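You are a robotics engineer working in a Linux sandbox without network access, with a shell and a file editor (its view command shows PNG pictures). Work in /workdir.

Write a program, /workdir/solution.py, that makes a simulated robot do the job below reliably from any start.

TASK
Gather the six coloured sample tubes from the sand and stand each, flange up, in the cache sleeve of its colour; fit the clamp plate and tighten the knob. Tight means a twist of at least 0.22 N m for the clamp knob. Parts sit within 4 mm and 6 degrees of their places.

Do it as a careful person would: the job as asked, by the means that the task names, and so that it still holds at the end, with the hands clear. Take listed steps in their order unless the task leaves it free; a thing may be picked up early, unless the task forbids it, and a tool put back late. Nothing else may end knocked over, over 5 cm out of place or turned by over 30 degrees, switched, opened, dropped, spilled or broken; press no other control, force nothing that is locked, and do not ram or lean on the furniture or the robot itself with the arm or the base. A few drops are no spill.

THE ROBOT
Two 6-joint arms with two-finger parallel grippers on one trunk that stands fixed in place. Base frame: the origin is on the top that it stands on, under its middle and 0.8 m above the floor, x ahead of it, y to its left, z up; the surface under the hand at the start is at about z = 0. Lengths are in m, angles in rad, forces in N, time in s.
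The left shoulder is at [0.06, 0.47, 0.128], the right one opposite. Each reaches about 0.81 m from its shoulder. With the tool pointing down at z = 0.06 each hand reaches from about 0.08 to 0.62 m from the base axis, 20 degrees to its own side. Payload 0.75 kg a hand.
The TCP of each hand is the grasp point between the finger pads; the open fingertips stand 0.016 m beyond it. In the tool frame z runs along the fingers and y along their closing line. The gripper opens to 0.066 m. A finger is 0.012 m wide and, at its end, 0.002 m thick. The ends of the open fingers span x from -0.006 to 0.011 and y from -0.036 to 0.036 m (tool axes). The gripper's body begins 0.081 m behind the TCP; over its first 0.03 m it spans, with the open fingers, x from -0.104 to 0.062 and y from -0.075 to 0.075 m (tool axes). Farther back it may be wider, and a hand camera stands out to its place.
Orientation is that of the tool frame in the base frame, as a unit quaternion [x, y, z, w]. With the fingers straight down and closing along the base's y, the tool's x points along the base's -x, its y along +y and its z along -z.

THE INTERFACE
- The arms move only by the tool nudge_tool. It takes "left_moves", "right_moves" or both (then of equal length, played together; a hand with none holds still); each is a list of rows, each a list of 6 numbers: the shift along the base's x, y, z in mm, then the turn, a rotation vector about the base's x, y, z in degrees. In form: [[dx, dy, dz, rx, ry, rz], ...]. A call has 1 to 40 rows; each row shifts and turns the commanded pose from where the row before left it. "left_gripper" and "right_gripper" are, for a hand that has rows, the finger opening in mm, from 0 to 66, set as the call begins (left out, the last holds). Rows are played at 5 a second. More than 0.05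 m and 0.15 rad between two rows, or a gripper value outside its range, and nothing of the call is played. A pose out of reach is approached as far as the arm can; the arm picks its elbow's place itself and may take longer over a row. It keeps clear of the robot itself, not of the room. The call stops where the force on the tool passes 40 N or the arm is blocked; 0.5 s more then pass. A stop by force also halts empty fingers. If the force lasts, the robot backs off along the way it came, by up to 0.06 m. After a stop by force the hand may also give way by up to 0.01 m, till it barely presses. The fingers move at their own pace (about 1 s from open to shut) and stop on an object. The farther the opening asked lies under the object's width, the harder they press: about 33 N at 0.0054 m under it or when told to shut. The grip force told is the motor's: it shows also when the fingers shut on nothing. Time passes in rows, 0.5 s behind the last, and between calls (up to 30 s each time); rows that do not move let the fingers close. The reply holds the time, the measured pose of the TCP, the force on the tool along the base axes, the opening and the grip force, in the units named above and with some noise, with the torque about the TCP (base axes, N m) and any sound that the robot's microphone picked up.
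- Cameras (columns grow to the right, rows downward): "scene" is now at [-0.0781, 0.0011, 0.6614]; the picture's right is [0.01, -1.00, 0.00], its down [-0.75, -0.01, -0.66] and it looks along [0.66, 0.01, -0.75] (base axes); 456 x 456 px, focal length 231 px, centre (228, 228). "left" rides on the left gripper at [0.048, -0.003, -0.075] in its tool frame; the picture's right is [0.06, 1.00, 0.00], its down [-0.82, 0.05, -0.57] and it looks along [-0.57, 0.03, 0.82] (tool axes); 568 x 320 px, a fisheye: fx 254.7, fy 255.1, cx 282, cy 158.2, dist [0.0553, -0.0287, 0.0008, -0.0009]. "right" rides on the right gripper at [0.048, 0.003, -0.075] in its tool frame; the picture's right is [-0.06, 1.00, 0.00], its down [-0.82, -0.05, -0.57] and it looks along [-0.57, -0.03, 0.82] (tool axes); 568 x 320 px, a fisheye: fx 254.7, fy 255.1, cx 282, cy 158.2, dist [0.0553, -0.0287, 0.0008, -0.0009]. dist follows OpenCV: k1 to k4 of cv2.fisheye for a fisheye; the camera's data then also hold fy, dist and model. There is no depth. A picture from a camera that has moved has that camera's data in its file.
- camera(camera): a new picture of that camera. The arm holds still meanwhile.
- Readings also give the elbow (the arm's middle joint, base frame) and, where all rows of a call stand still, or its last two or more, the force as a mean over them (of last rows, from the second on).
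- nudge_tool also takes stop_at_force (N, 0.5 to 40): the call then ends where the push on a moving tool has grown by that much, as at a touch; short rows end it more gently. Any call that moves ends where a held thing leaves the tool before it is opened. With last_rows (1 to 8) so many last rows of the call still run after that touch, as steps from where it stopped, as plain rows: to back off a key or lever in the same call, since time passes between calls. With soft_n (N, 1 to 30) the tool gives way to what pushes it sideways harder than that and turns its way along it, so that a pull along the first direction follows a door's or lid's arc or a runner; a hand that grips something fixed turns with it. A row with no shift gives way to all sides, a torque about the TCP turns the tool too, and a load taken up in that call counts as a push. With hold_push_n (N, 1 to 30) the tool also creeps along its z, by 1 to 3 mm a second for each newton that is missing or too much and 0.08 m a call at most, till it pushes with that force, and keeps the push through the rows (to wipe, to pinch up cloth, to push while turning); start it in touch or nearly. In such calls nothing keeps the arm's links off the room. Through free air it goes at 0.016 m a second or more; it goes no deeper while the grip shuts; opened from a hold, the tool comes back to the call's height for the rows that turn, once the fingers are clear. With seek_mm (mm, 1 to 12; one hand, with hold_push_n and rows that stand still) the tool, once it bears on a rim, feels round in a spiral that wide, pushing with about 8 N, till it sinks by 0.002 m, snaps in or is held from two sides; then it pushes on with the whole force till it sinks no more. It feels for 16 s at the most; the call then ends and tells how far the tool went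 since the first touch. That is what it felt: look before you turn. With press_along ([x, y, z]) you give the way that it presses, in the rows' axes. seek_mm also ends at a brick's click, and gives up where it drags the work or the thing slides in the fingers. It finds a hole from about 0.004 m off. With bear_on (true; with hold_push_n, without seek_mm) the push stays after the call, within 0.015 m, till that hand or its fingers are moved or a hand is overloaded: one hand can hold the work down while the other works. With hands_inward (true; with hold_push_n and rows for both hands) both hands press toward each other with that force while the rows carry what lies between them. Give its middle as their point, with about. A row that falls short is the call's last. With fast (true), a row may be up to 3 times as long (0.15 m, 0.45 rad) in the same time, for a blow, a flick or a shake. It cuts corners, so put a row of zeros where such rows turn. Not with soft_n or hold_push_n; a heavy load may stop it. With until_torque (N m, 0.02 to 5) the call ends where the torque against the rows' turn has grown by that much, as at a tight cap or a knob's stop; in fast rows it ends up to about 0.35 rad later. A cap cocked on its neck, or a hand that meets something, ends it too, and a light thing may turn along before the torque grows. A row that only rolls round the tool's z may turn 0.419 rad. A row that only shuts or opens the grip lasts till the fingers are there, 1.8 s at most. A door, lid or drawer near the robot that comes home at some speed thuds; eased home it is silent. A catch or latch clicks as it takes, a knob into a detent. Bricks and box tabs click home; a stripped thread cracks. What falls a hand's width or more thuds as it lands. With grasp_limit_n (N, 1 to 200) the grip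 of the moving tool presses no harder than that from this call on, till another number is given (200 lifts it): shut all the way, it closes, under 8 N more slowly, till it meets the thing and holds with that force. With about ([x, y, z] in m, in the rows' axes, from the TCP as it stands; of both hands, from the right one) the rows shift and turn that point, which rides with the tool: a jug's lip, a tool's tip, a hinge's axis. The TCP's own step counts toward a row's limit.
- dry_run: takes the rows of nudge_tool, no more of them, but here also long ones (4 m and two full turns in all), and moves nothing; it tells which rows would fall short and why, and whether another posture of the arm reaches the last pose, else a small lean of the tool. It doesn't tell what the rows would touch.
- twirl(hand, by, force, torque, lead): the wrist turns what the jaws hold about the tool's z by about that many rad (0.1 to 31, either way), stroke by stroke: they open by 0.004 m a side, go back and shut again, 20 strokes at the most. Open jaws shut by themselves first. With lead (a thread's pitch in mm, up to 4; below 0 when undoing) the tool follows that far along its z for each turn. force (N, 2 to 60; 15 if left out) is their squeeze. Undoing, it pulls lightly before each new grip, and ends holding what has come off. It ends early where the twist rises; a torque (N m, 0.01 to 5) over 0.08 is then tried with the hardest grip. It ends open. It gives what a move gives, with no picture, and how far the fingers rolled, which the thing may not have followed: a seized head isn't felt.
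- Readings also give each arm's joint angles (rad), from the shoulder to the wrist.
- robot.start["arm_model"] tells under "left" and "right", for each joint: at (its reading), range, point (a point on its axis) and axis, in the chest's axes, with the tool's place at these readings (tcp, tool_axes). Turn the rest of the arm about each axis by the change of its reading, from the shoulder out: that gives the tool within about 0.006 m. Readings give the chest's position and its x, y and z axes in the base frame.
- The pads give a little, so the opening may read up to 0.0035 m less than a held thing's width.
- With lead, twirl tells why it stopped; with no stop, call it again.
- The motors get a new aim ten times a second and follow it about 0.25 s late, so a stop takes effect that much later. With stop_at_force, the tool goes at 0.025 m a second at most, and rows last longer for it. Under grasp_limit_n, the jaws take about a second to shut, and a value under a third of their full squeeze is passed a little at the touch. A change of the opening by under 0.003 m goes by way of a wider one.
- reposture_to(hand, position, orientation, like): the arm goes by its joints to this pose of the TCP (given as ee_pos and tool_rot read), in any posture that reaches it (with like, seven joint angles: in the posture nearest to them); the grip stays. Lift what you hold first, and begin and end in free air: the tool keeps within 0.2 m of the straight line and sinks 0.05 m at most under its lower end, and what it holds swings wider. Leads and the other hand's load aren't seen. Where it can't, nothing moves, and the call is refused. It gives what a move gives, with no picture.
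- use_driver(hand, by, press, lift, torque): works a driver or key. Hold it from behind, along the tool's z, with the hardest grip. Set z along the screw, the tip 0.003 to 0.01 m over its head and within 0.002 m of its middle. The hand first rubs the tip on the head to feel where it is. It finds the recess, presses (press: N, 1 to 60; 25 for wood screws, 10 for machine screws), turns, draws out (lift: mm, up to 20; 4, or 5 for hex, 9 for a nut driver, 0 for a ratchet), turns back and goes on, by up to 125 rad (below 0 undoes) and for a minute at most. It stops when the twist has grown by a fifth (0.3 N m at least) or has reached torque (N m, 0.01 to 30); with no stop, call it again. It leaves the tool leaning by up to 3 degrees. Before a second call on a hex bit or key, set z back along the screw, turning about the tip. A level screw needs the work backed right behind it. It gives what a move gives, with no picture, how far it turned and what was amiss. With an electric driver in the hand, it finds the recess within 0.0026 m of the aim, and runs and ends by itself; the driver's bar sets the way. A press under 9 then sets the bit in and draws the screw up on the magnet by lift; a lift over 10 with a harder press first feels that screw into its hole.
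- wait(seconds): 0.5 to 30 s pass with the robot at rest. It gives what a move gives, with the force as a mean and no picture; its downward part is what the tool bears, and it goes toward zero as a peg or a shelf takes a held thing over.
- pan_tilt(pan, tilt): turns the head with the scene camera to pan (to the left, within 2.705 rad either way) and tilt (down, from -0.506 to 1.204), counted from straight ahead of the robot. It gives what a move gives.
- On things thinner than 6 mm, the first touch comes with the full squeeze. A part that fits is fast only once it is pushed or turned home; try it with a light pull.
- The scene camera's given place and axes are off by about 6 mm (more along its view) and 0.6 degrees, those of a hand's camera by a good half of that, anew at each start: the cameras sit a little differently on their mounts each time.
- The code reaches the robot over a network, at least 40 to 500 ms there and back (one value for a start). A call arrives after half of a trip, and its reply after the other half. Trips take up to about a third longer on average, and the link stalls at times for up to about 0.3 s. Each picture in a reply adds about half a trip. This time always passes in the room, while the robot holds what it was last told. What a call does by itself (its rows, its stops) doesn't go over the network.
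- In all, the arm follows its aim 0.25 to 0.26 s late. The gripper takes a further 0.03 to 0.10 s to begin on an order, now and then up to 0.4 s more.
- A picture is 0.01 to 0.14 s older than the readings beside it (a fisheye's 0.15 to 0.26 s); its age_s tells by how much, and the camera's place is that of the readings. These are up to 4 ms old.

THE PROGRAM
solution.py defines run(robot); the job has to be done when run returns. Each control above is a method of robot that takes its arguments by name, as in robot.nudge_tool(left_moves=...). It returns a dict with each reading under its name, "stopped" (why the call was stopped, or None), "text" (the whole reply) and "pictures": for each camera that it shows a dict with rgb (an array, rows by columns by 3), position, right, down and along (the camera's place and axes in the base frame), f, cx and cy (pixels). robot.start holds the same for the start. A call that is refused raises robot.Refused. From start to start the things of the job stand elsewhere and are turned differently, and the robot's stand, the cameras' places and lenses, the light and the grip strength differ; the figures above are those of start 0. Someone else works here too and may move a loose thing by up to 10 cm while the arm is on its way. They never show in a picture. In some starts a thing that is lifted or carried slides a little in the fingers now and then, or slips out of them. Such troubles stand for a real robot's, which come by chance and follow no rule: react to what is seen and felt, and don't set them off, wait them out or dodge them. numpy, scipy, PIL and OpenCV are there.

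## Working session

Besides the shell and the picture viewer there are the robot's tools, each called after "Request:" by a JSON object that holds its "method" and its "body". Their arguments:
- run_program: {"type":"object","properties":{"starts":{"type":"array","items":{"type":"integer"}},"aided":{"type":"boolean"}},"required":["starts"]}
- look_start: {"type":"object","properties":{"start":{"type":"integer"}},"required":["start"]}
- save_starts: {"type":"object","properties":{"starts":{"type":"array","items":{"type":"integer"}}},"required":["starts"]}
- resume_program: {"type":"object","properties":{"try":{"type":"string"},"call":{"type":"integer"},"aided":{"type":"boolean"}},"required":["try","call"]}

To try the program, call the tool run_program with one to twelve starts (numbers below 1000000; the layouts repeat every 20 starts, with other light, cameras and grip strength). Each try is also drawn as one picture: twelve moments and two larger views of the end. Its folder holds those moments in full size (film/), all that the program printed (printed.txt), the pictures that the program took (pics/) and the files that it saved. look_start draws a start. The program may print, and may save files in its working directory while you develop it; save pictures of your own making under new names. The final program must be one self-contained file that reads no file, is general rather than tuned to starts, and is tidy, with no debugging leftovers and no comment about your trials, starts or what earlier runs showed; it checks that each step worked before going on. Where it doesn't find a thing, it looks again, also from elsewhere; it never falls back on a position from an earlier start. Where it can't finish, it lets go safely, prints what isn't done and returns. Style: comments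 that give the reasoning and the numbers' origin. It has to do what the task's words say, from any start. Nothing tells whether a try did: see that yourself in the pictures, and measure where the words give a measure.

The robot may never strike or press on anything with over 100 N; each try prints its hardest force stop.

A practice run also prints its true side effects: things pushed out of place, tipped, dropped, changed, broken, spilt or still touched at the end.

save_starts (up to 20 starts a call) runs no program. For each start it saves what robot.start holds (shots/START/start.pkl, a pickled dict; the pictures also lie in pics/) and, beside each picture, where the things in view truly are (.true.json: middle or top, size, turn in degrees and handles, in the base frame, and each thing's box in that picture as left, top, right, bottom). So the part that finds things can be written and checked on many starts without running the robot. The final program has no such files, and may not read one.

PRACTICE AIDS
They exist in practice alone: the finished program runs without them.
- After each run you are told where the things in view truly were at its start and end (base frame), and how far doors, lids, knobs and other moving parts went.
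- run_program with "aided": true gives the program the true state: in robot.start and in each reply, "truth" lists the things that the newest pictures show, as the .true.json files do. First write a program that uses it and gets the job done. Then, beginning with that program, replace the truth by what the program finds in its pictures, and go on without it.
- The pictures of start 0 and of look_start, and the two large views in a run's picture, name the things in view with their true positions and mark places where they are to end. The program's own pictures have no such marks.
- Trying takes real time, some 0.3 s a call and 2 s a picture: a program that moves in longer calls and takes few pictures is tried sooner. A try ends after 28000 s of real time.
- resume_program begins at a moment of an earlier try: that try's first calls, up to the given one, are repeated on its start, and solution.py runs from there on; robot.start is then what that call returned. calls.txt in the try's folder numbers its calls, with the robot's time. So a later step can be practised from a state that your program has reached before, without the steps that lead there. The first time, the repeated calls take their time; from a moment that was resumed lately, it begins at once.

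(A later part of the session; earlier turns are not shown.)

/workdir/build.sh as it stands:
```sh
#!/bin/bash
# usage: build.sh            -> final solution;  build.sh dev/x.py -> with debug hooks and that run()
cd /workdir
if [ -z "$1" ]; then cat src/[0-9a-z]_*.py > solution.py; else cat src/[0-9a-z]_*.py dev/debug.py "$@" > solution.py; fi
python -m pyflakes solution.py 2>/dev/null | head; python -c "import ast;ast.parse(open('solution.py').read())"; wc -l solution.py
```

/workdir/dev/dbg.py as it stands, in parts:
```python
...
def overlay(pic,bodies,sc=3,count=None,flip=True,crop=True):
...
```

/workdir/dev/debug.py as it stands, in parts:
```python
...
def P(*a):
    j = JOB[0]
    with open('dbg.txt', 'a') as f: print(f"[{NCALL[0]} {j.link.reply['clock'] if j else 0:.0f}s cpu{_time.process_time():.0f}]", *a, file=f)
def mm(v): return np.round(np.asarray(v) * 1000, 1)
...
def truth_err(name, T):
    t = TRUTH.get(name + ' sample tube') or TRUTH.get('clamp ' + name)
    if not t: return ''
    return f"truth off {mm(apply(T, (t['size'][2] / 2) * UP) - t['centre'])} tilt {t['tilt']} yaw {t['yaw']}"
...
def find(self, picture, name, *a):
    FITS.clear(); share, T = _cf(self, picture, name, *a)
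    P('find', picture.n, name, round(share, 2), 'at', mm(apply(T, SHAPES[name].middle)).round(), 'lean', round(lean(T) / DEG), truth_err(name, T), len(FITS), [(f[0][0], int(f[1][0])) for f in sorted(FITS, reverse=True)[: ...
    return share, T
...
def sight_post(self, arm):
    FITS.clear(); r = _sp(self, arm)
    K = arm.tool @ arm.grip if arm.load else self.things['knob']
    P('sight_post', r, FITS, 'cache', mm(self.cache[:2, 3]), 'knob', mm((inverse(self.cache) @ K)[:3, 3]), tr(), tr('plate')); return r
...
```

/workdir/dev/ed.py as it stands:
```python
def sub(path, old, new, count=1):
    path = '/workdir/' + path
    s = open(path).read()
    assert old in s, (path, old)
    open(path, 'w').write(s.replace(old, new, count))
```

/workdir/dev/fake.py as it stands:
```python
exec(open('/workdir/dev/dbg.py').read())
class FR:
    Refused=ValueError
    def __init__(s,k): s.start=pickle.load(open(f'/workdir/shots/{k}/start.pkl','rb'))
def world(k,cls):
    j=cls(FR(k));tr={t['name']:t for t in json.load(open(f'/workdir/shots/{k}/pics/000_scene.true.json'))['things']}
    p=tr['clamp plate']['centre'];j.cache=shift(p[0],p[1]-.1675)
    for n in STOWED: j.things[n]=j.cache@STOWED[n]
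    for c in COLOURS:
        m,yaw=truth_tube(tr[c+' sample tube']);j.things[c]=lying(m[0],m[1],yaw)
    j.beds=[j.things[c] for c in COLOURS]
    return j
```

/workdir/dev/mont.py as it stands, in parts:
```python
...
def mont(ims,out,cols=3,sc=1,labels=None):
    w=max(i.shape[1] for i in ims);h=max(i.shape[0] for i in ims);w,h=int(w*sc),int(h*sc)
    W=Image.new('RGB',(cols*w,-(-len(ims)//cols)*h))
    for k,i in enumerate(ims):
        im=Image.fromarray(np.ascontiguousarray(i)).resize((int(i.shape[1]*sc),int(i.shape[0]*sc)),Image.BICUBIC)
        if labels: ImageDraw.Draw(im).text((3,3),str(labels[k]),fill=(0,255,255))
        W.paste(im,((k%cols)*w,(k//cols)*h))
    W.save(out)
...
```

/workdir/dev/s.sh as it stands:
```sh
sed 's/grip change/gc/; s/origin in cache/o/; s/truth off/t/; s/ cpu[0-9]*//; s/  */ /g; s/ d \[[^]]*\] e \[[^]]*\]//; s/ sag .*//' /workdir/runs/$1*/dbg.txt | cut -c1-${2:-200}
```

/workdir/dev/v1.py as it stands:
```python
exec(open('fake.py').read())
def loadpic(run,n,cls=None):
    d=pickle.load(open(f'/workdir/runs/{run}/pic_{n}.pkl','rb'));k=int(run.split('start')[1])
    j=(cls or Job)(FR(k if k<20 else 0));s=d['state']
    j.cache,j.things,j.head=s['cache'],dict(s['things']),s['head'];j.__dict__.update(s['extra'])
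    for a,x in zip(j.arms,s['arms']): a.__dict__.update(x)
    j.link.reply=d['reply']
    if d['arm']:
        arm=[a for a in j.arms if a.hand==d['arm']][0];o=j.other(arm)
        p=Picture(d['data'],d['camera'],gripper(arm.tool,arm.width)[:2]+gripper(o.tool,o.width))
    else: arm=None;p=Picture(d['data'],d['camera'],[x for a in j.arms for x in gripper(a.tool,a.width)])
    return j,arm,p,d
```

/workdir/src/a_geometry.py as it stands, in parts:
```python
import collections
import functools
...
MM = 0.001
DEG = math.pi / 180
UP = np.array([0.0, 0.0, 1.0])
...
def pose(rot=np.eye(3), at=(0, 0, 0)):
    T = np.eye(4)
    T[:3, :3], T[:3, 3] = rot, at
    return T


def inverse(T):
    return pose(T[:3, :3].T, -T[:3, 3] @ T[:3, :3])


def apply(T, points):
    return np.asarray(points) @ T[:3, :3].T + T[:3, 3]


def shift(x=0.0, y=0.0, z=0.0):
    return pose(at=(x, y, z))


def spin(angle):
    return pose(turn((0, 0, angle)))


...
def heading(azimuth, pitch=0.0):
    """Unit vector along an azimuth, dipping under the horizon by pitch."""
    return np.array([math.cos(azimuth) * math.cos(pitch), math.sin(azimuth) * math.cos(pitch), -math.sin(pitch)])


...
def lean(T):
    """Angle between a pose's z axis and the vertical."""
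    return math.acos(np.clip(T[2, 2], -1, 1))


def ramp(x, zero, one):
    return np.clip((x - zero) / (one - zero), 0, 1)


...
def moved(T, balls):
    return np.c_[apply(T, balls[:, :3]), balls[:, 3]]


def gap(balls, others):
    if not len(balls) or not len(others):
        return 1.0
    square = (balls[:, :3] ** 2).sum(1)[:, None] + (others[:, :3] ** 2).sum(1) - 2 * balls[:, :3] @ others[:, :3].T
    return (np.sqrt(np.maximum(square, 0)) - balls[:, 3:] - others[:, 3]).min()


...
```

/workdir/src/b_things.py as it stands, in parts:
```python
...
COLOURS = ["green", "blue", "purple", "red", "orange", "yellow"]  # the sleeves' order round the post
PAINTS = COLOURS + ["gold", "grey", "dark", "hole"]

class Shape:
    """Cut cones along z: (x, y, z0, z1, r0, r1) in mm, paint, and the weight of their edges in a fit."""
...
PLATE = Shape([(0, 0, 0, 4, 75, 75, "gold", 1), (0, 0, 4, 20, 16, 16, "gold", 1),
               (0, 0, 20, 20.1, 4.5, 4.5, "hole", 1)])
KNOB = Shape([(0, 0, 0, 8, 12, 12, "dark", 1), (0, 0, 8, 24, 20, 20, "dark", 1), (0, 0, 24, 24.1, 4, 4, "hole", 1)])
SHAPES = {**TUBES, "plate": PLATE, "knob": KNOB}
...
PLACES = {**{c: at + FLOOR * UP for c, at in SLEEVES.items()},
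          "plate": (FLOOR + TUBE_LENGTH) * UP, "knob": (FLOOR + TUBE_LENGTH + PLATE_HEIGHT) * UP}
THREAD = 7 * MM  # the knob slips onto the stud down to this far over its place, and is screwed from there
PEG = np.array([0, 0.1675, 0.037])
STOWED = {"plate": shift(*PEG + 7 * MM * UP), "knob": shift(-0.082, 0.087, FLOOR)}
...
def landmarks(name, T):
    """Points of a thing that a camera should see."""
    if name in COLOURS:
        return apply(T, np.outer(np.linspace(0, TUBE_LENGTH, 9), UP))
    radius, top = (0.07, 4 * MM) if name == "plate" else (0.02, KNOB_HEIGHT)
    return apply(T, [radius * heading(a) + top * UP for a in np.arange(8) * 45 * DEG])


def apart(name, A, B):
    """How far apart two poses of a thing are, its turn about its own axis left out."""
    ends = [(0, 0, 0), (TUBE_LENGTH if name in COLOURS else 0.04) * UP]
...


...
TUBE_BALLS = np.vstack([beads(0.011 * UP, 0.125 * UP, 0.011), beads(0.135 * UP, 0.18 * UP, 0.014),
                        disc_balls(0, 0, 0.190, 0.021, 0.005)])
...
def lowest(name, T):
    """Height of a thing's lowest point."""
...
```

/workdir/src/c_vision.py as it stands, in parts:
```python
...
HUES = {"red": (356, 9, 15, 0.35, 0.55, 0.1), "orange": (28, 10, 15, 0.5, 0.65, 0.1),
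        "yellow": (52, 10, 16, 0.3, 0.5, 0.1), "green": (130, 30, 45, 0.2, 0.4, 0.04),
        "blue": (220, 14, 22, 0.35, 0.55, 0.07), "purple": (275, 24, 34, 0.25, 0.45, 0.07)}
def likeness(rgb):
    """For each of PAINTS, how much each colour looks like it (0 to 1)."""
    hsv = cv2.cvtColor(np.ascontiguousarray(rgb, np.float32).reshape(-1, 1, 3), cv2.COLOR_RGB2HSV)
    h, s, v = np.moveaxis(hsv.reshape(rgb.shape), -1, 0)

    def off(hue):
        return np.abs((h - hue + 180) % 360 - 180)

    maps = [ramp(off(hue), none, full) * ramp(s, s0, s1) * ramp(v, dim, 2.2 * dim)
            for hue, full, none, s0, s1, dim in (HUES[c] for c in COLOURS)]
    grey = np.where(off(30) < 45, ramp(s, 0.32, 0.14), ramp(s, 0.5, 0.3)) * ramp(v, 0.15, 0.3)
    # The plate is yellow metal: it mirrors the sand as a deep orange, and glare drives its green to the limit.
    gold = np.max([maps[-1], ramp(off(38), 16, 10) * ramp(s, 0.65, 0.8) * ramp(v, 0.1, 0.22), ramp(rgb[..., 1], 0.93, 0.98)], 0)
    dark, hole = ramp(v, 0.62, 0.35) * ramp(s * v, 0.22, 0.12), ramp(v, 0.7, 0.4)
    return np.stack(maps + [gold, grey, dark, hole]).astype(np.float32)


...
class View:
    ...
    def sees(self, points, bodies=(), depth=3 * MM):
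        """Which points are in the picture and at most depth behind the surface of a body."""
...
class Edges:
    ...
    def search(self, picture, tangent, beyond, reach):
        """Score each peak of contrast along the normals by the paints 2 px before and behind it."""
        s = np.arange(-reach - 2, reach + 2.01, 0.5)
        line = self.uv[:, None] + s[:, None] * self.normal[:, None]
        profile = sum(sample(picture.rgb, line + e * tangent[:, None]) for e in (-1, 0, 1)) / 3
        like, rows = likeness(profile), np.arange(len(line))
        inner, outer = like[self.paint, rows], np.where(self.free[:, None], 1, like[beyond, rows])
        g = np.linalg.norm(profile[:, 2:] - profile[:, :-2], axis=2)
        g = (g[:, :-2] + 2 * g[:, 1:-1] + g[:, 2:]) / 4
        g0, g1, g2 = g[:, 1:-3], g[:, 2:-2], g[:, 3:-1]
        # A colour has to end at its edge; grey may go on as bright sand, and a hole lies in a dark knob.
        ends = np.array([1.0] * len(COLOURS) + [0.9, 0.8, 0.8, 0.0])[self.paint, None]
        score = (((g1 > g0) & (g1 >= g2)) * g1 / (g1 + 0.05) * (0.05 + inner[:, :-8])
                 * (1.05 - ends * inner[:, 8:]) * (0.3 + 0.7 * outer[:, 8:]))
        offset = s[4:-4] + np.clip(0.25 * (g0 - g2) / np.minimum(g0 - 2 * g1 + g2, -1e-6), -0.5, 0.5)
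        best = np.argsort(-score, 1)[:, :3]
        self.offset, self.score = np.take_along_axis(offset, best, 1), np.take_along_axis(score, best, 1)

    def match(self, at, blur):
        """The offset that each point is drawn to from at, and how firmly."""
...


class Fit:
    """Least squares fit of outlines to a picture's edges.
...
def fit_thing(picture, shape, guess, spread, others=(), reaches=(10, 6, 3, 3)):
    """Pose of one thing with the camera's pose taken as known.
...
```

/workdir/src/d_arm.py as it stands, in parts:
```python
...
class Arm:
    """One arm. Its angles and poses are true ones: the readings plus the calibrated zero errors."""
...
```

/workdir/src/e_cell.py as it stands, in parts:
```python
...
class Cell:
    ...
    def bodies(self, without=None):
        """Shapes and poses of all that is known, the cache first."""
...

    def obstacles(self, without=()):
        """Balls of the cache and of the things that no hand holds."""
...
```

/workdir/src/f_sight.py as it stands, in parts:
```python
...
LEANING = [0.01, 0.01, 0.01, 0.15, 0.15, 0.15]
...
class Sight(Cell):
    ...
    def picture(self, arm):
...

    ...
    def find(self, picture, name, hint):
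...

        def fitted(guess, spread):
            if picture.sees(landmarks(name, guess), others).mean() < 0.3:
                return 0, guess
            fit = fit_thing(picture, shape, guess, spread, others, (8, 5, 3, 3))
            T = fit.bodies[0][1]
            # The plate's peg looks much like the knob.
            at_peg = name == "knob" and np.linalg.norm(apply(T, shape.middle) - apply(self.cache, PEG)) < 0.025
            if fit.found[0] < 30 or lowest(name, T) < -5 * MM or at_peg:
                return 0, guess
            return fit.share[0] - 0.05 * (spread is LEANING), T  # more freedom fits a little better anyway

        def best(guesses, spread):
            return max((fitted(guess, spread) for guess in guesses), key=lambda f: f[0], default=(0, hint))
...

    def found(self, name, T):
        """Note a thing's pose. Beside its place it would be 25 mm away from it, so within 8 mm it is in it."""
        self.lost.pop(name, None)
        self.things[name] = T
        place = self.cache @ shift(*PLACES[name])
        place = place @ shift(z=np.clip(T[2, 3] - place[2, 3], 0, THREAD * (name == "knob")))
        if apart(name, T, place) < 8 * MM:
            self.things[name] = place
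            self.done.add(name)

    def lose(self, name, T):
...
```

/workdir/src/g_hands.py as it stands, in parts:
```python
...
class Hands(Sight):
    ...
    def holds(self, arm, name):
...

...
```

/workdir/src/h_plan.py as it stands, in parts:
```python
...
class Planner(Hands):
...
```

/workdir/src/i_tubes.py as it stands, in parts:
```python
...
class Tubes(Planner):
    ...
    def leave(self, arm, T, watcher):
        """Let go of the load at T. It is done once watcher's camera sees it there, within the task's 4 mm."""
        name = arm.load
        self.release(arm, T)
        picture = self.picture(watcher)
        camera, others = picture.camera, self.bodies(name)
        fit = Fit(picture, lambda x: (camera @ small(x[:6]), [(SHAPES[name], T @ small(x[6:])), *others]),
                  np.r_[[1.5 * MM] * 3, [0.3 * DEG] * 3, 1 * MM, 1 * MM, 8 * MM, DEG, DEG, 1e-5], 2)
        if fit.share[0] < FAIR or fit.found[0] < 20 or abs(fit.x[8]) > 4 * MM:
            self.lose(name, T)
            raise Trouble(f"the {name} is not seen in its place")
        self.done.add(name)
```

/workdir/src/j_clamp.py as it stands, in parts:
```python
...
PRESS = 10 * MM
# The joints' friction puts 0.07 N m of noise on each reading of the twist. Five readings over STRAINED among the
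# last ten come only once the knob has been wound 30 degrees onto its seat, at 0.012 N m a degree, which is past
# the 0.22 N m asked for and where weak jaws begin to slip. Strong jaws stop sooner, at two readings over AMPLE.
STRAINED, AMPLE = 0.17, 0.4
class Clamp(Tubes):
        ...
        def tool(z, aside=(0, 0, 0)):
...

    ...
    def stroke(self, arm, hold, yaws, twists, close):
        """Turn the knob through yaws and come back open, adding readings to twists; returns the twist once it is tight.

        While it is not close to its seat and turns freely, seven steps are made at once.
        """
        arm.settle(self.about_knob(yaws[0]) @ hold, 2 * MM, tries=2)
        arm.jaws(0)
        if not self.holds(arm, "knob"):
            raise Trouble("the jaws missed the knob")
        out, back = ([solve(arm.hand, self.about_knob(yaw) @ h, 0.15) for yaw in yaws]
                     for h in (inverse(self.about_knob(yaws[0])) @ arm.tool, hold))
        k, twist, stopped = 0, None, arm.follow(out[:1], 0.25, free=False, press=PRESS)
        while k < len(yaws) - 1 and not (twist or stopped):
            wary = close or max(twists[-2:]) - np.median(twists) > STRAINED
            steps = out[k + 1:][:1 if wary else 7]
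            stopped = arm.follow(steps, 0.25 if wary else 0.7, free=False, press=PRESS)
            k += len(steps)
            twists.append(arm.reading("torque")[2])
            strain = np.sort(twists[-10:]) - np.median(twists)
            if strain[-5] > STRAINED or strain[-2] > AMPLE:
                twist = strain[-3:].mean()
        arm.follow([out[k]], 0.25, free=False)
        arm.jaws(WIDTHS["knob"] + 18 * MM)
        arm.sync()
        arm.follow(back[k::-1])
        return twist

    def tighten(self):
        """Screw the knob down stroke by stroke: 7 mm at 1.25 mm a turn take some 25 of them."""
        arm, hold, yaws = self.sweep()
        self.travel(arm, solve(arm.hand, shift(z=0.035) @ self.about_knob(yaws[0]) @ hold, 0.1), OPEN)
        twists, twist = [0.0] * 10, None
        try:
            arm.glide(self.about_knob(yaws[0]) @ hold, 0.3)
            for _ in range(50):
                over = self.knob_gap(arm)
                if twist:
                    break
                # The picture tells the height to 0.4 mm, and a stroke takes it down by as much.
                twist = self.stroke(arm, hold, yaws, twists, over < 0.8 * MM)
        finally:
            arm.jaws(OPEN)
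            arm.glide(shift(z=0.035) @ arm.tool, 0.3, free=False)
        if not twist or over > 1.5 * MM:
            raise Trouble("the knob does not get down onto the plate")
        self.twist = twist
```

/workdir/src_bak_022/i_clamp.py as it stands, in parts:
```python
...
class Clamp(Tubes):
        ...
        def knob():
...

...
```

```bash
cd /workdir/dev; cat ed.py; python - <<'E'
from ed import sub
sub('/workdir/src/b_things.py' if False else '/workdir/src/a_geometry.py','import collections','import collections') if False else None
B='/workdir/src/b_things.py';A='/workdir/src/a_geometry.py'
import glob
def anysub(old,new):
    fs=[f for f in glob.glob('/workdir/src/*.py') if old in open(f).read()]
    assert len(fs)==1,(old,fs);sub(fs[0],old,new)
anysub('PAINTS = COLOURS + ["gold", "grey", "dark", "hole"]','PAINTS = COLOURS + ["gold", "grey", "dark", "dim"]')
anysub('''               (0, 0, 20, 20.1, 4.5, 4.5, "hole", 1)])
KNOB = Shape([(0, 0, 0, 8, 12, 12, "dark", 1), (0, 0, 8, 24, 20, 20, "dark", 1), (0, 0, 24, 24.1, 4, 4, "hole", 1)])''',
'''               (0, 0, 20, 20.1, 4.5, 4.5, "dim", 1)])
# The knob's outline is much the same whichever way it lies. Its faces and its hole tell the ways apart.
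KNOB = Shape([(0, 0, -0.1, 0, 4, 4, "dim", 3), (0, 0, 0, 8, 12, 12, "dark", 1), (0, 0, 7.9, 8, 20, 20, "dim", 1),
              (0, 0, 8, 24, 20, 20, "dark", 1), (0, 0, 24, 24.1, 20, 20, "dim", 1), (0, 0, 24.1, 24.2, 4, 4, "dark", 3)])''')
anysub('''    dark, hole = ramp(v, 0.62, 0.35) * ramp(s * v, 0.22, 0.12), ramp(v, 0.7, 0.4)
    return np.stack(maps + [gold, grey, dark, hole])''','''    dark, dim = ramp(v, 0.62, 0.35) * ramp(s * v, 0.22, 0.12), ramp(v, 0.7, 0.4)
    return np.stack(maps + [gold, grey, dark, dim])''')
anysub('''    maps = [ramp(off(hue), none, full) * ramp(s, s0, s1) * ramp(v, dim, 2.2 * dim)
            for hue, full, none, s0, s1, dim in (HUES[c] for c in COLOURS)]''','''    maps = [ramp(off(hue), none, full) * ramp(s, s0, s1) * ramp(v, least, 2.2 * least)
            for hue, full, none, s0, s1, least in (HUES[c] for c in COLOURS)]''')
anysub('grey may go on as bright sand, and a hole lies in a dark knob.','grey may go on as bright sand, and a dim face borders on dark ones.')
anysub('''        def fitted(guess, spread):
            if picture.sees(landmarks(name, guess), others).mean() < 0.3:
                return 0, guess
            fit = fit_thing(picture, shape, guess, spread, others, (8, 5, 3, 3))
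            T = fit.bodies[0][1]
            # The plate's peg looks much like the knob.
            at_peg = name == "knob" and np.linalg.norm(apply(T, shape.middle) - apply(self.cache, PEG)) < 0.025
            if fit.found[0] < 30 or lowest(name, T) < -5 * MM or at_peg:
                return 0, guess
            return fit.share[0] - 0.05 * (spread is LEANING), T  # more freedom fits a little better anyway
''','''        def fitted(guess, spread):
            if picture.sees(landmarks(name, guess), others).mean() < 0.3:
                return 0, guess
            fit = fit_thing(picture, shape, guess, spread, others, (14, 8, 4, 3) if name == "knob" else (8, 5, 3, 3))
            T = fit.bodies[0][1]
            # The plate's peg looks much like the knob, and of a tube in its sleeve little shows but grey.
            at_peg = name == "knob" and np.linalg.norm(apply(T, shape.middle) - apply(self.cache, PEG)) < 0.025
            sleeved = name in COLOURS and self.in_place(name, T) is not None
            if fit.found[0] < 30 - 15 * sleeved or lowest(name, T) < -5 * MM or at_peg:
                return 0, guess
            return fit.share[0] + 0.1 * sleeved - 0.05 * (spread is LEANING), T  # more freedom fits better anyway
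''')
anysub('''    def found(self, name, T):
        """Note a thing's pose. Beside its place it would be 25 mm away from it, so within 8 mm it is in it."""
        self.lost.pop(name, None)
        self.things[name] = T
        place = self.cache @ shift(*PLACES[name])
        place = place @ shift(z=np.clip(T[2, 3] - place[2, 3], 0, THREAD * (name == "knob")))
        if apart(name, T, place) < 8 * MM:
            self.things[name] = place
            self.done.add(name)
''','''    def in_place(self, name, T):
        """The pose in its place that a thing seen at T has, or None. Beside its place it would be 25 mm off."""
        place = self.cache @ shift(*PLACES[name])
        place = place @ shift(z=np.clip(T[2, 3] - place[2, 3], 0, THREAD * (name == "knob")))
        return place if apart(name, T, place) < 8 * MM else None

    def found(self, name, T):
        self.lost.pop(name, None)
        place = self.in_place(name, T)
        self.things[name] = T if place is None else place
        if place is not None:
            self.done.add(name)
''')
anysub('fit.found[0] < 20 or abs(fit.x[8])','fit.found[0] < 12 or abs(fit.x[8])')
anysub('''            strain = np.sort(twists[-10:]) - np.median(twists)
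            if strain[-5] > STRAINED''','''            strain = np.sort(twists[-12:]) - np.median(twists)
            if strain[-7] > STRAINED''')
anysub('twists, twist = [0.0] * 10, None','twists, twist = [0.0] * 12, None')
anysub('''# The joints' friction puts 0.07 N m of noise on each reading of the twist. Five readings over STRAINED among the
# last ten come only once the knob has been wound 30 degrees onto its seat, at 0.012 N m a degree, which is past
# the 0.22 N m asked for and where weak jaws begin to slip. Strong jaws stop sooner, at two readings over AMPLE.''',
'''# The joints' friction puts 0.07 N m of noise on each reading of the twist, and each step onto the seat adds about
# 0.04 N m. So seven readings over STRAINED among the last twelve come only well past the 0.22 N m asked for, at
# the 0.3 N m where weak jaws begin to slip. Strong jaws stop sooner, at two readings over AMPLE.''')
E
cat >> ed.py <<'E'
import glob
def anysub(old,new):
    fs=[f for f in glob.glob('/workdir/src/*.py') if old in open(f).read()]
    assert len(fs)==1,(old,fs);sub(fs[0],old,new)
E
cat > v17.py <<'E'
exec(open('v1.py').read())
import re
for run in sys.argv[1:]:
    out=[]
    for l in open(f'/workdir/runs/{run}/dbg.txt'):
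        m=re.match(r'\[(\d+) .*sight_post True.*knob (\[[^]]*\]) knob',l)
        if not m: continue
        j,arm,p,d=loadpic(run,int(m[1]));j.picture=lambda a:p
        F=[];f0=Fit.__init__
        def fi(s,*a,**k): f0(s,*a,**k);F.append(s.share)
        Fit.__init__=fi;r=j.sight_post(arm);Fit.__init__=f0
        K=arm.tool@arm.grip if arm.load else j.things['knob']
        if arm.load: print(m[2],((inverse(j.cache)@K)[:3,3]*1000).round(1))
        out.append('%.1f/%.1f(%.2f)'%(float(m[2].strip('[]').split()[-1]),(inverse(j.cache)@K)[2,3]*1000,F[0][0]))
    print(run,*out)
E
python v17.py 022_start6 022_start4 022_start10; grep -m3 "sight_post" /workdir/runs/022_start6/dbg.txt | cut -c1-120
```

```text
def sub(path, old, new, count=1):
    path = '/workdir/' + path
    s = open(path).read()
    assert old in s, (path, old)
    open(path, 'w').write(s.replace(old, new, count))
[  1.7  -1.7 267.2] [  1.7  -1.7 267.2]
022_start6 267.2/267.2(0.83) 252.2/252.2(0.82) 252.3/252.3(0.84) 251.9/251.9(0.82) 251.5/251.5(0.82) 251.3/251.3(0.81) 250.8/250.8(0.81) 250.6/250.6(0.80) 250.2/250.2(0.80) 250.0/250.0(0.80) 249.8/249.8(0.84) 249.3/249.3(0.80) 249.0/249.0(0.80) 248.6/248.6(0.84) 248.3/248.3(0.81) 248.0/248.0(0.81) 247.6/247.6(0.79) 247.5/247.5(0.81) 247.1/247.1(0.80) 246.8/246.8(0.77) 246.4/246.4(0.75) 246.1/246.1(0.76) 245.7/245.7(0.72) 245.5/245.5(0.74) 245.1/245.1(0.74) 245.1/245.1(0.76)
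[  1.4   0.9 268.5] [  1.4   0.9 268.5]
022_start4 268.5/268.5(0.77) 252.7/252.7(0.76) 252.1/252.1(0.78) 251.7/251.7(0.78) 251.2/251.2(0.80) 250.8/250.8(0.77) 250.2/250.2(0.76) 249.8/249.8(0.77) 249.4/249.4(0.75) 248.9/248.9(0.74) 248.4/248.4(0.76) 248.0/248.0(0.77) 247.6/247.6(0.77) 247.1/247.1(0.76) 246.7/246.7(0.74) 246.2/246.2(0.75) 245.7/245.7(0.71) 245.3/245.3(0.69) 245.0/245.0(0.71) 245.0/245.0(0.74)
[  0.8  -0.1 269.9] [  0.8  -0.1 269.9]
022_start10 269.9/269.9(0.74) 252.7/252.7(0.75) 252.4/252.4(0.68) 251.9/251.9(0.68) 251.4/251.4(0.72) 251.1/251.1(0.70) 250.7/250.7(0.71) 250.5/250.5(0.72) 250.0/250.0(0.69) 249.6/249.6(0.68) 249.3/249.3(0.68) 248.9/248.9(0.70) 248.5/248.5(0.68) 248.2/248.2(0.70) 247.8/247.8(0.69) 247.4/247.4(0.66) 247.2/247.2(0.69) 246.9/246.9(0.68) 246.5/246.5(0.68) 246.0/246.0(0.67) 245.8/245.8(0.63) 245.3/245.3(0.64) 245.0/245.0(0.67) 245.0/245.0(0.66)
[274 922s cpu283] sight_post True [([0.83, 0.82, 0.47], [135.0, 73.0, 8.0])] cache [456.9  17.2] knob [  1.7  -1.7 267.2
[286 946s cpu288] sight_post True [([0.82, 0.83, 0.12], [155.0, 95.0, 1.0])] cache [458.   17.3] knob [ -0.    0.  252.2
[296 972s cpu288] sight_post True [([0.84, 0.83, 0.08], [184.0, 74.0, 0.0])] cache [456.6  16.6] knob [  0.   -0.  252.3Traceback (most recent call last):
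  File "<stdin>", line 8, in <module>
  File "<stdin>", line 7, in anysub
  File "/workdir/dev/ed.py", line 3, in sub
    s = open(path).read()
        ~~~~^^^^^^
FileNotFoundError: [Errno 2] No such file or directory: '/workdir//workdir/src/b_things.py'
```

```bash
cd /workdir/dev; cat > ed.py <<'E'
import glob
def sub(path, old, new, count=1):
    path = path if path.startswith('/') else '/workdir/' + path
    s = open(path).read()
    assert old in s, (path, old)
    open(path, 'w').write(s.replace(old, new, count))
def anysub(old,new):
    fs=[f for f in glob.glob('/workdir/src/*.py') if old in open(f).read()]
    assert len(fs)==1,(old,fs);sub(fs[0],old,new)
E
python - <<'E'
from ed import *
anysub('PAINTS = COLOURS + ["gold", "grey", "dark", "hole"]','PAINTS = COLOURS + ["gold", "grey", "dark", "dim"]')
anysub('''               (0, 0, 20, 20.1, 4.5, 4.5, "hole", 1)])
KNOB = Shape([(0, 0, 0, 8, 12, 12, "dark", 1), (0, 0, 8, 24, 20, 20, "dark", 1), (0, 0, 24, 24.1, 4, 4, "hole", 1)])''',
'''               (0, 0, 20, 20.1, 4.5, 4.5, "dim", 1)])
# The knob's outline is much the same whichever way it lies. Its faces and its hole tell the ways apart.
KNOB = Shape([(0, 0, -0.1, 0, 4, 4, "dim", 3), (0, 0, 0, 8, 12, 12, "dark", 1), (0, 0, 7.9, 8, 20, 20, "dim", 1),
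              (0, 0, 8, 24, 20, 20, "dark", 1), (0, 0, 24, 24.1, 20, 20, "dim", 1), (0, 0, 24.1, 24.2, 4, 4, "dark", 3)])''')
anysub('''    dark, hole = ramp(v, 0.62, 0.35) * ramp(s * v, 0.22, 0.12), ramp(v, 0.7, 0.4)
    return np.stack(maps + [gold, grey, dark, hole])''','''    dark, dim = ramp(v, 0.62, 0.35) * ramp(s * v, 0.22, 0.12), ramp(v, 0.7, 0.4)
    return np.stack(maps + [gold, grey, dark, dim])''')
anysub('''    maps = [ramp(off(hue), none, full) * ramp(s, s0, s1) * ramp(v, dim, 2.2 * dim)
            for hue, full, none, s0, s1, dim in (HUES[c] for c in COLOURS)]''','''    maps = [ramp(off(hue), none, full) * ramp(s, s0, s1) * ramp(v, least, 2.2 * least)
            for hue, full, none, s0, s1, least in (HUES[c] for c in COLOURS)]''')
anysub('grey may go on as bright sand, and a hole lies in a dark knob.','grey may go on as bright sand, and a dim face borders on dark ones.')
anysub('''        def fitted(guess, spread):
            if picture.sees(landmarks(name, guess), others).mean() < 0.3:
                return 0, guess
            fit = fit_thing(picture, shape, guess, spread, others, (8, 5, 3, 3))
            T = fit.bodies[0][1]
            # The plate's peg looks much like the knob.
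            at_peg = name == "knob" and np.linalg.norm(apply(T, shape.middle) - apply(self.cache, PEG)) < 0.025
            if fit.found[0] < 30 or lowest(name, T) < -5 * MM or at_peg:
                return 0, guess
            return fit.share[0] - 0.05 * (spread is LEANING), T  # more freedom fits a little better anyway
''','''        def fitted(guess, spread):
            if picture.sees(landmarks(name, guess), others).mean() < 0.3:
                return 0, guess
            fit = fit_thing(picture, shape, guess, spread, others, (14, 8, 4, 3) if name == "knob" else (8, 5, 3, 3))
            T = fit.bodies[0][1]
            # The plate's peg looks much like the knob, and of a tube in its sleeve little shows but grey.
            at_peg = name == "knob" and np.linalg.norm(apply(T, shape.middle) - apply(self.cache, PEG)) < 0.025
            sleeved = name in COLOURS and self.in_place(name, T) is not None
            if fit.found[0] < 30 - 15 * sleeved or lowest(name, T) < -5 * MM or at_peg:
                return 0, guess
            return fit.share[0] + 0.1 * sleeved - 0.05 * (spread is LEANING), T  # more freedom fits better anyway
''')
anysub('''    def found(self, name, T):
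        """Note a thing's pose. Beside its place it would be 25 mm away from it, so within 8 mm it is in it."""
        self.lost.pop(name, None)
        self.things[name] = T
        place = self.cache @ shift(*PLACES[name])
        place = place @ shift(z=np.clip(T[2, 3] - place[2, 3], 0, THREAD * (name == "knob")))
        if apart(name, T, place) < 8 * MM:
            self.things[name] = place
            self.done.add(name)
''','''    def in_place(self, name, T):
        """The pose in its place that a thing seen at T has, or None. Beside its place it would be 25 mm off."""
        place = self.cache @ shift(*PLACES[name])
        place = place @ shift(z=np.clip(T[2, 3] - place[2, 3], 0, THREAD * (name == "knob")))
        return place if apart(name, T, place) < 8 * MM else None

    def found(self, name, T):
        self.lost.pop(name, None)
        place = self.in_place(name, T)
        self.things[name] = T if place is None else place
        if place is not None:
            self.done.add(name)
''')
anysub('fit.found[0] < 20 or abs(fit.x[8])','fit.found[0] < 12 or abs(fit.x[8])')
anysub('''            strain = np.sort(twists[-10:]) - np.median(twists)
            if strain[-5] > STRAINED''','''            strain = np.sort(twists[-12:]) - np.median(twists)
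            if strain[-7] > STRAINED''')
anysub('twists, twist = [0.0] * 10, None','twists, twist = [0.0] * 12, None')
anysub('''# The joints' friction puts 0.07 N m of noise on each reading of the twist. Five readings over STRAINED among the
# last ten come only once the knob has been wound 30 degrees onto its seat, at 0.012 N m a degree, which is past
# the 0.22 N m asked for and where weak jaws begin to slip. Strong jaws stop sooner, at two readings over AMPLE.''',
'''# The joints' friction puts 0.07 N m of noise on each reading of the twist, and each step onto the seat adds about
# 0.04 N m. So seven readings over STRAINED among the last twelve come only well past the 0.22 N m asked for, at
# the 0.3 N m where weak jaws begin to slip. Strong jaws stop sooner, at two readings over AMPLE.''')
E
python v17.py 022_start6 022_start4 022_start10
```

```text
[  1.7  -1.7 267.2] [  1.3  -1.5 267.3]
022_start6 267.2/267.3(0.80) 252.2/252.3(0.81) 252.3/252.2(0.78) 251.9/251.9(0.79) 251.5/251.6(0.80) 251.3/251.3(0.79) 250.8/250.9(0.78) 250.6/250.7(0.78) 250.2/250.3(0.78) 250.0/250.0(0.78) 249.8/249.7(0.79) 249.3/249.4(0.79) 249.0/249.1(0.78) 248.6/248.7(0.77) 248.3/248.4(0.78) 248.0/248.1(0.79) 247.6/247.8(0.76) 247.5/247.5(0.76) 247.1/247.1(0.76) 246.8/246.9(0.75) 246.4/246.6(0.76) 246.1/246.1(0.73) 245.7/244.0(0.72) 245.5/245.6(0.74) 245.1/245.2(0.69) 245.1/245.1(0.70)
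[  1.4   0.9 268.5] [  1.2   2.  269.6]
022_start4 268.5/269.6(0.77) 252.7/252.7(0.77) 252.1/252.1(0.66) 251.7/251.6(0.76) 251.2/251.3(0.72) 250.8/250.8(0.70) 250.2/250.3(0.71) 249.8/249.9(0.69) 249.4/249.5(0.69) 248.9/249.0(0.67) 248.4/248.5(0.70) 248.0/248.1(0.70) 247.6/247.7(0.71) 247.1/247.2(0.69) 246.7/246.8(0.69) 246.2/246.3(0.69) 245.7/245.9(0.64) 245.3/245.4(0.63) 245.0/245.2(0.61) 245.0/245.4(0.63)
[  0.8  -0.1 269.9] [ -0.5   1.  270.3]
022_start10 269.9/270.3(0.72) 252.7/252.7(0.73) 252.4/252.5(0.66) 251.9/252.0(0.68) 251.4/251.6(0.69) 251.1/251.1(0.69) 250.7/250.9(0.67) 250.5/250.7(0.73) 250.0/250.4(0.67) 249.6/249.8(0.67) 249.3/249.4(0.67) 248.9/249.1(0.67) 248.5/248.8(0.65) 248.2/248.5(0.65) 247.8/248.0(0.66) 247.4/247.6(0.64) 247.2/247.5(0.72) 246.9/247.0(0.65) 246.5/246.8(0.70) 246.0/246.2(0.64) 245.8/245.9(0.60) 245.3/245.4(0.61) 245.0/245.2(0.59) 245.0/245.2(0.62)
```

```bash
cd /workdir/dev; for s in 6 4 10; do grep -A12 -m1 ">> fit.*\|xxxx" /dev/null; awk '/>> fit/{c++} c==2' /workdir/runs/022_start$s/dbg.txt | grep -E "watch|sight_post|in_line" | head -6 | sed 's/  */ /g; s/ cpu[0-9]*//' | cut -c1-230; echo; done; cat > v18.py <<'E'
exec(open('v1.py').read())
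import re
ims=[]
for run in sys.argv[1:]:
    ns=[int(m[1]) for l in open(f'/workdir/runs/{run}/dbg.txt') for m in [re.match(r'\[(\d+) .*sight_post True',l)] if m]
    for n in (ns[0],ns[-4]):
        j,arm,p,d=loadpic(run,n);j.picture=lambda a:p
        F=[];f0=Fit.__init__
        def fi(s,*a,**k): f0(s,*a,**k);F.append(s)
        Fit.__init__=fi;r=j.sight_post(arm);Fit.__init__=f0
        im=overlay(p,F[0].bodies,4,1);ims.append(cv2.resize(np.clip((im/255.)**.6*255,0,255).astype(np.uint8),(520,440)))
mont(ims,'/workdir/v/a.png',cols=3,sc=1)
E
python v18.py 022_start6 022_start4 022_start10
```

```text
[272 918s] watch left knob [([0.84], [140.0]), ([0.84], [140.0])] grip change [ 0.6 -0.2 0.3] [-0. -0. 0.3] origin in cache [ 2. 2.5 291.2] lean 0.8 truth off [-2. 0.7 -0.7] tilt 1 yaw -112.0
[274 922s] sight_post True [([0.83, 0.82, 0.47], [135.0, 73.0, 8.0])] cache [456.9 17.2] knob [ 1.7 -1.7 267.2] knob [460. 14. 279.] tilt 1 yaw -113.0 plate [460. 15. 235.] tilt 0 yaw -105.0
[278 929s] watch left knob [([0.82], [136.0]), ([0.2], [35.0])] grip change [ 0.4 0. -0.3] [-0. -0.4 0.1] origin in cache [ -0.3 -0.5 256.3] lean 0.5 truth off [-2.6 1.3 -0.6] tilt 1 yaw -112.0
[278 929s] in_line knob [ 0.6 256.3] knob [459. 15. 269.] tilt 1 yaw -112.0
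[280 932s] watch left knob [([0.81], [131.0]), ([0.25], [49.0])] grip change [ 0.2 -0. -0.1] [-0. -0.8 0.2] origin in cache [ 0.5 -0.7 251.9] lean 1.2 truth off [-1.9 1.3 -1. ] tilt 0 yaw -113.0
[280 932s] in_line knob [ 0.8 251.9] knob [459. 15. 265.] tilt 0 yaw -113.0

[233 768s] watch left knob [([0.78], [109.0]), ([0.52], [82.0])] grip change [-0.1 0.1 0.8] [-0. -0.4 -0.5] origin in cache [ 0. 0.4 287.4] lean 0.5 truth off [-4.6 -3.3 0.1] tilt 1 yaw -90.0
[235 771s] sight_post True [([0.77, 0.74, 0.24], [109.0, 73.0, 5.0])] cache [404. -35.8] knob [ 1.4 0.9 268.5] knob [410. -33. 281.] tilt 1 yaw -91.0 plate [408. -36. 235.] tilt 0 yaw -115.0
[240 779s] watch left knob [([0.78], [106.0]), ([0.48], [83.0])] grip change [-0.1 -0. -0. ] [-0. -0.2 -0. ] origin in cache [ -0.9 -1.3 259. ] lean 0.5 truth off [-5.5 -3.3 -0.3] tilt 2 yaw -91.0
[240 779s] in_line knob [ 1.5 259. ] knob [408. -34. 272.] tilt 2 yaw -91.0
[242 782s] watch left knob [([0.76], [100.0]), ([0.47], [78.0])] grip change [0. 0.1 0.2] [-0. -0.5 0.1] origin in cache [ 0.3 -1.6 254.2] lean 1.4 truth off [-5.4 -3.4 -0.1] tilt 2 yaw -91.0
[242 782s] in_line knob [ 1.6 254.2] knob [409. -34. 267.] tilt 2 yaw -91.0

[274 965s] watch left knob [([0.76], [120.0]), ([0.5], [97.0])] grip change [-0.2 -0.2 0.5] [-0. -0.7 -0.1] origin in cache [ -1.5 1. 290.5] lean 0.3 truth off [-0.3 1. 1. ] tilt 1 yaw -130.0
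[276 968s] sight_post True [([0.74, 0.82, 0.41], [118.0, 79.0, 9.0])] cache [459.3 -33.9] knob [ 0.8 -0.1 269.9] knob [459. -35. 282.] tilt 2 yaw -130.0 plate [459. -36. 235.] tilt 0 yaw -150.0
[280 974s] watch left knob [([0.72], [113.0]), ([0.52], [82.0])] grip change [-1. 0. -0.4] [-0. -0. -0.] origin in cache [ 1.1 0.2 256.7] lean 0.2 truth off [1. 1.2 2.2] tilt 1 yaw -130.0
[280 974s] in_line knob [ 1.1 256.7] knob [459. -35. 267.] tilt 1 yaw -130.0
[282 978s] watch left knob [([0.74], [124.0]), ([0.74], [125.0])] grip change [ 0.2 0. -0.2] [-0. -0.6 -0. ] origin in cache [ 0.4 -0.2 253.3] lean 1.0 truth off [0.1 0.9 0.8] tilt 0 yaw -130.0
[282 978s] in_line knob [ 0.4 253.3] knob [459. -35. 265.] tilt 0 yaw -130.0
```

View /workdir/v/a.png

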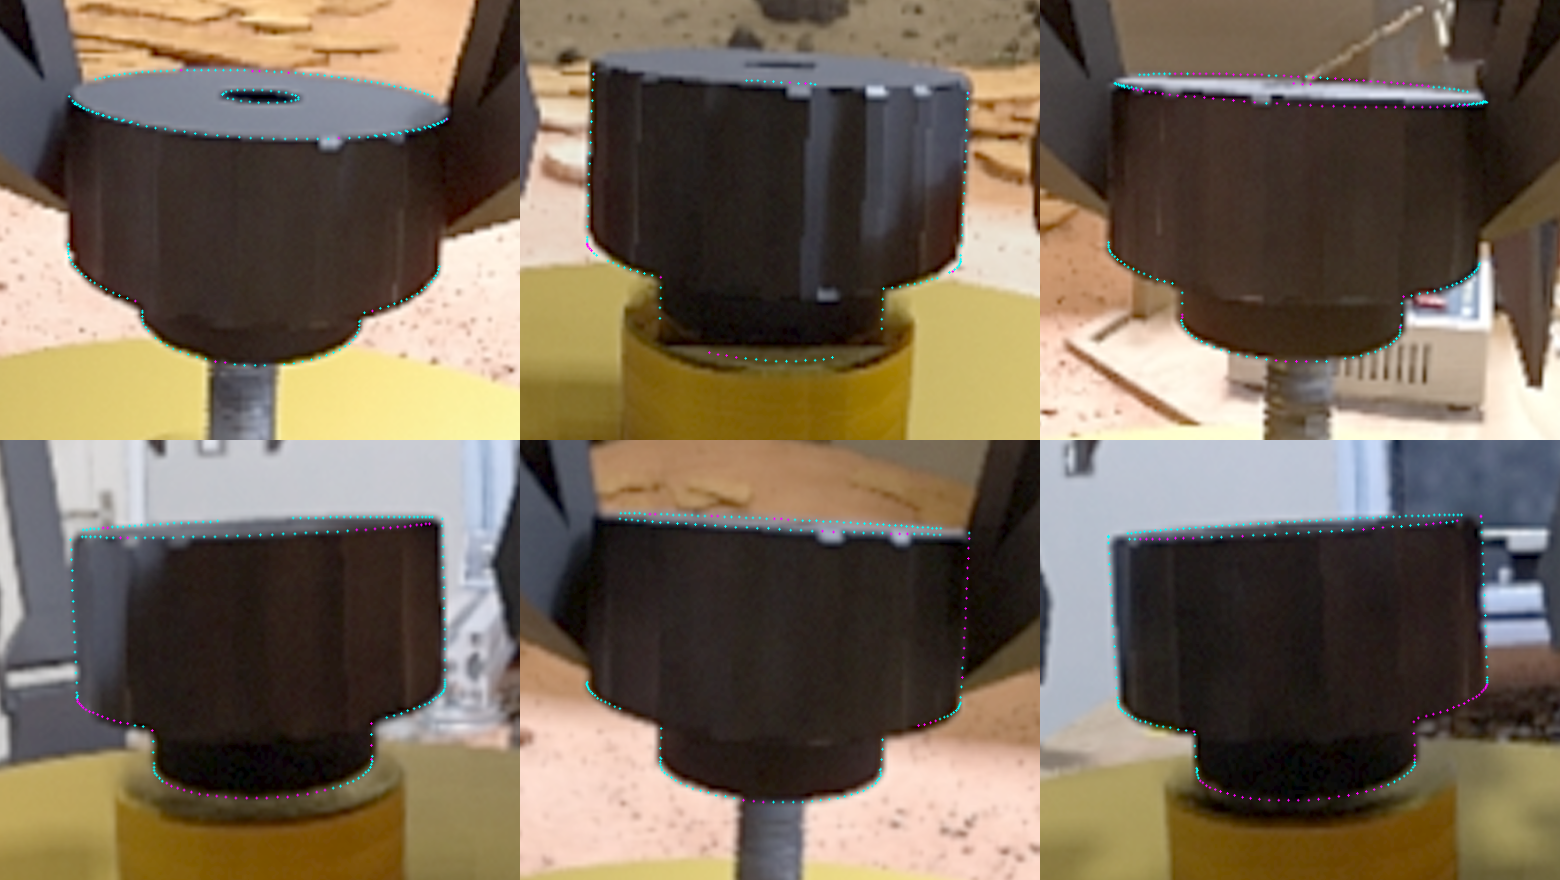

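```bash
cd /workdir/dev; python - <<'E'
from ed import *
anysub('''# The knob's outline is much the same whichever way it lies. Its faces and its hole tell the ways apart.
KNOB = Shape([(0, 0, -0.1, 0, 4, 4, "dim", 3), (0, 0, 0, 8, 12, 12, "dark", 1), (0, 0, 7.9, 8, 20, 20, "dim", 1),
              (0, 0, 8, 24, 20, 20, "dark", 1), (0, 0, 24, 24.1, 20, 20, "dim", 1), (0, 0, 24.1, 24.2, 4, 4, "dark", 3)])''',
'''KNOB = Shape([(0, 0, 0, 8, 12, 12, "dark", 1), (0, 0, 8, 24, 20, 20, "dark", 1), (0, 0, 24, 24.1, 4, 4, "dim", 1)])
# The knob's outline measures it best, but is much the same whichever way it lies. Its faces and hole tell the way.
KNOB_FACES = Shape([(0, 0, -0.1, 0, 4, 4, "dim", 3), (0, 0, 0, 8, 12, 12, "dark", 1), (0, 0, 7.9, 8, 20, 20, "dim", 1),
                    (0, 0, 8, 24, 20, 20, "dark", 1), (0, 0, 24, 24.1, 20, 20, "dim", 1),
                    (0, 0, 24.1, 24.2, 4, 4, "dark", 3)])''')
anysub('''        others, shape = self.bodies(name), SHAPES[name]

        def fitted(guess, spread):''','''        others, shape = self.bodies(name), KNOB_FACES if name == "knob" else SHAPES[name]

        def fitted(guess, spread):''')
E
cat > v19.py <<'E'
exec(open('v1.py').read())
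import re
def terr(name,T,truth):
    t=truth.get(name+' sample tube') or truth.get('clamp '+name)
    return (apply(T,t['size'][2]/2*UP)-t['centre'])*1000 if t else np.full(3,np.nan)
name=sys.argv[1]
for run in sys.argv[2:]:
    for l in open(f'/workdir/runs/{run}/dbg.txt'):
        m=re.match(r'\[(\d+) .*find \d+ '+name+r' ([\d.]+) at',l)
        if not m: continue
        j,arm,p,d=loadpic(run,int(m[1]));t0=time.time()
        hint=j.things.get(name,j.lost.get(name,j.cache@STOWED.get(name,np.eye(4))))
        s,T=j.find(p,name,hint);print(run,m[1],m[2],'->',round(s,2),terr(name,T,d['truth']).round(1),round(lean(T)/DEG),round(time.time()-t0,1))
E
python v19.py knob 022_start6 022_start4 022_start10;python v19.py yellow 022_start6
```

```text
022_start6 51 0.63 -> 0.72 [-2.5  1.1 -1. ] 1 2.1
022_start6 261 0.66 -> 0.67 [-1.5  2.  -1.4] 0 1.9
022_start6 264 0.64 -> 0.65 [-1.8  1.6 -1.2] 0 2.3
022_start4 49 0.63 -> 0.75 [-5.3  0.5 -0.6] 1 1.9
022_start4 224 0.71 -> 0.67 [-5.3 -1.4  0.1] 0 2.0
022_start4 227 0.71 -> 0.69 [-4.3 -1.1  1.2] 0 2.2
022_start10 56 0.56 -> 0.64 [-2.1  0.6 -0.9] 0 1.9
022_start10 243 0.49 -> 0.63 [ 0.3  2.7 -0.7] 0 1.9
022_start10 251 0.6 -> 0.63 [-0.5  0.7 -0.6] 0 1.5
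022_start10 253 0.55 -> 0.63 [-0.6  1.1 -0.7] 0 1.8
022_start10 256 0.56 -> 0.61 [-0.7  1.3  0.3] 0 2.0
022_start10 263 0.57 -> 0.64 [-3.1  2.6 -0.3] 0 1.7
022_start10 265 0.62 -> 0.63 [ 0.8  2.3 -0.2] 0 2.0
022_start10 268 0.63 -> 0.64 [-0.1  2.4 -0.1] 0 2.1
022_start6 36 0.66 -> 0.66 [-1.5  2.2 -1. ] 87 0.7
022_start6 145 0.61 -> 0.61 [-1.7  2.5 -0.2] 86 0.3
022_start6 148 0.58 -> 0.58 [-2.3  3.3 -0.4] 86 4.3
022_start6 173 0.49 -> 0.59 [-1.1 -2.1 -0.5] 0 3.1
022_start6 175 0.45 -> 0.55 [-3.4  0.7 -0.5] 0 3.6
022_start6 177 0 -> 0.69 [-2.2  2.5 -0.4] 0 0.3
022_start6 182 0.6 -> 0.7 [-1.6  0.3 -1.5] 0 0.4
```

```bash
cd /workdir; cat > dev/x8.py <<'E'
# dev only: practise the recoveries by dropping loads and by displacing what the program believes
FAULT = dict(tube=1 / 170, plate=1 / 70, knob=1 / 70, most=dict(tube=4, plate=1, knob=1), move=0.12, tighten=False)
DROPS = collections.Counter(); RNG = [None]
def rng():
    if RNG[0] is None: RNG[0] = np.random.default_rng(int(abs(JOB[0].head[:3, 3].sum()) * 1e7) + SEED)
    return RNG[0]
SEED = 0
_nudge = Arm.nudge
def nudge(self, rows, opening=None):
    kind = self.load and ('tube' if self.load in COLOURS else self.load)
    if kind and opening is None and len(rows) > 3 and DROPS[kind] < FAULT['most'][kind] and JOB[0].holds(self, self.load):
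        k = rng().geometric(FAULT[kind]) + 1
        if k < len(rows):
            r = _nudge(self, rows[:k])
            if r: return r
            DROPS[kind] += 1
            T = self.tool @ self.grip
            P('INJECT drop', self.load, 'middle', mm(apply(T, SHAPES[self.load].middle)).round(), 'in cache', mm((inverse(JOB[0].cache) @ T)[:3, 3]).round(), 'lean', round(lean(T) / DEG))
            _nudge(self, [[0] * 6], 0.05 if kind == 'tube' else self.width + 0.02); _nudge(self, [[0] * 6] * 3); _nudge(self, [[0] * 6], 0)
            self.aim = None
            return 'the thing left the tool'
    return _nudge(self, rows, opening)
Arm.nudge = nudge
_fetch = Planner.fetch
def fetch(self, name):
    if name in COLOURS and lean(self.things[name]) > 1.4 and rng().random() < FAULT['move']:
        for _ in range(20):
            T = self.things[name]; m = shift(*apply(T, SHAPES[name].middle))
            T = shift(*rng().uniform(0.03, 0.1) * heading(rng().uniform(0, 7))) @ m @ spin(rng().normal(0, 0.3)) @ inverse(m) @ T
            if gap(moved(T, TUBE_BALLS), self.obstacles([name])) > 0.02 and T[0, 3] > 0.15:
                P('INJECT move', name, mm(T[:3, 3] - self.things[name][:3, 3]).round()); self.things[name] = T; break
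    return _fetch(self, name)
Planner.fetch = fetch
if not FAULT['tighten']:
    def _t(self): self.twist = 0.01
    Clamp.tighten = _t
E
./build.sh dev/x8.py
```

```text
2142 solution.py
```

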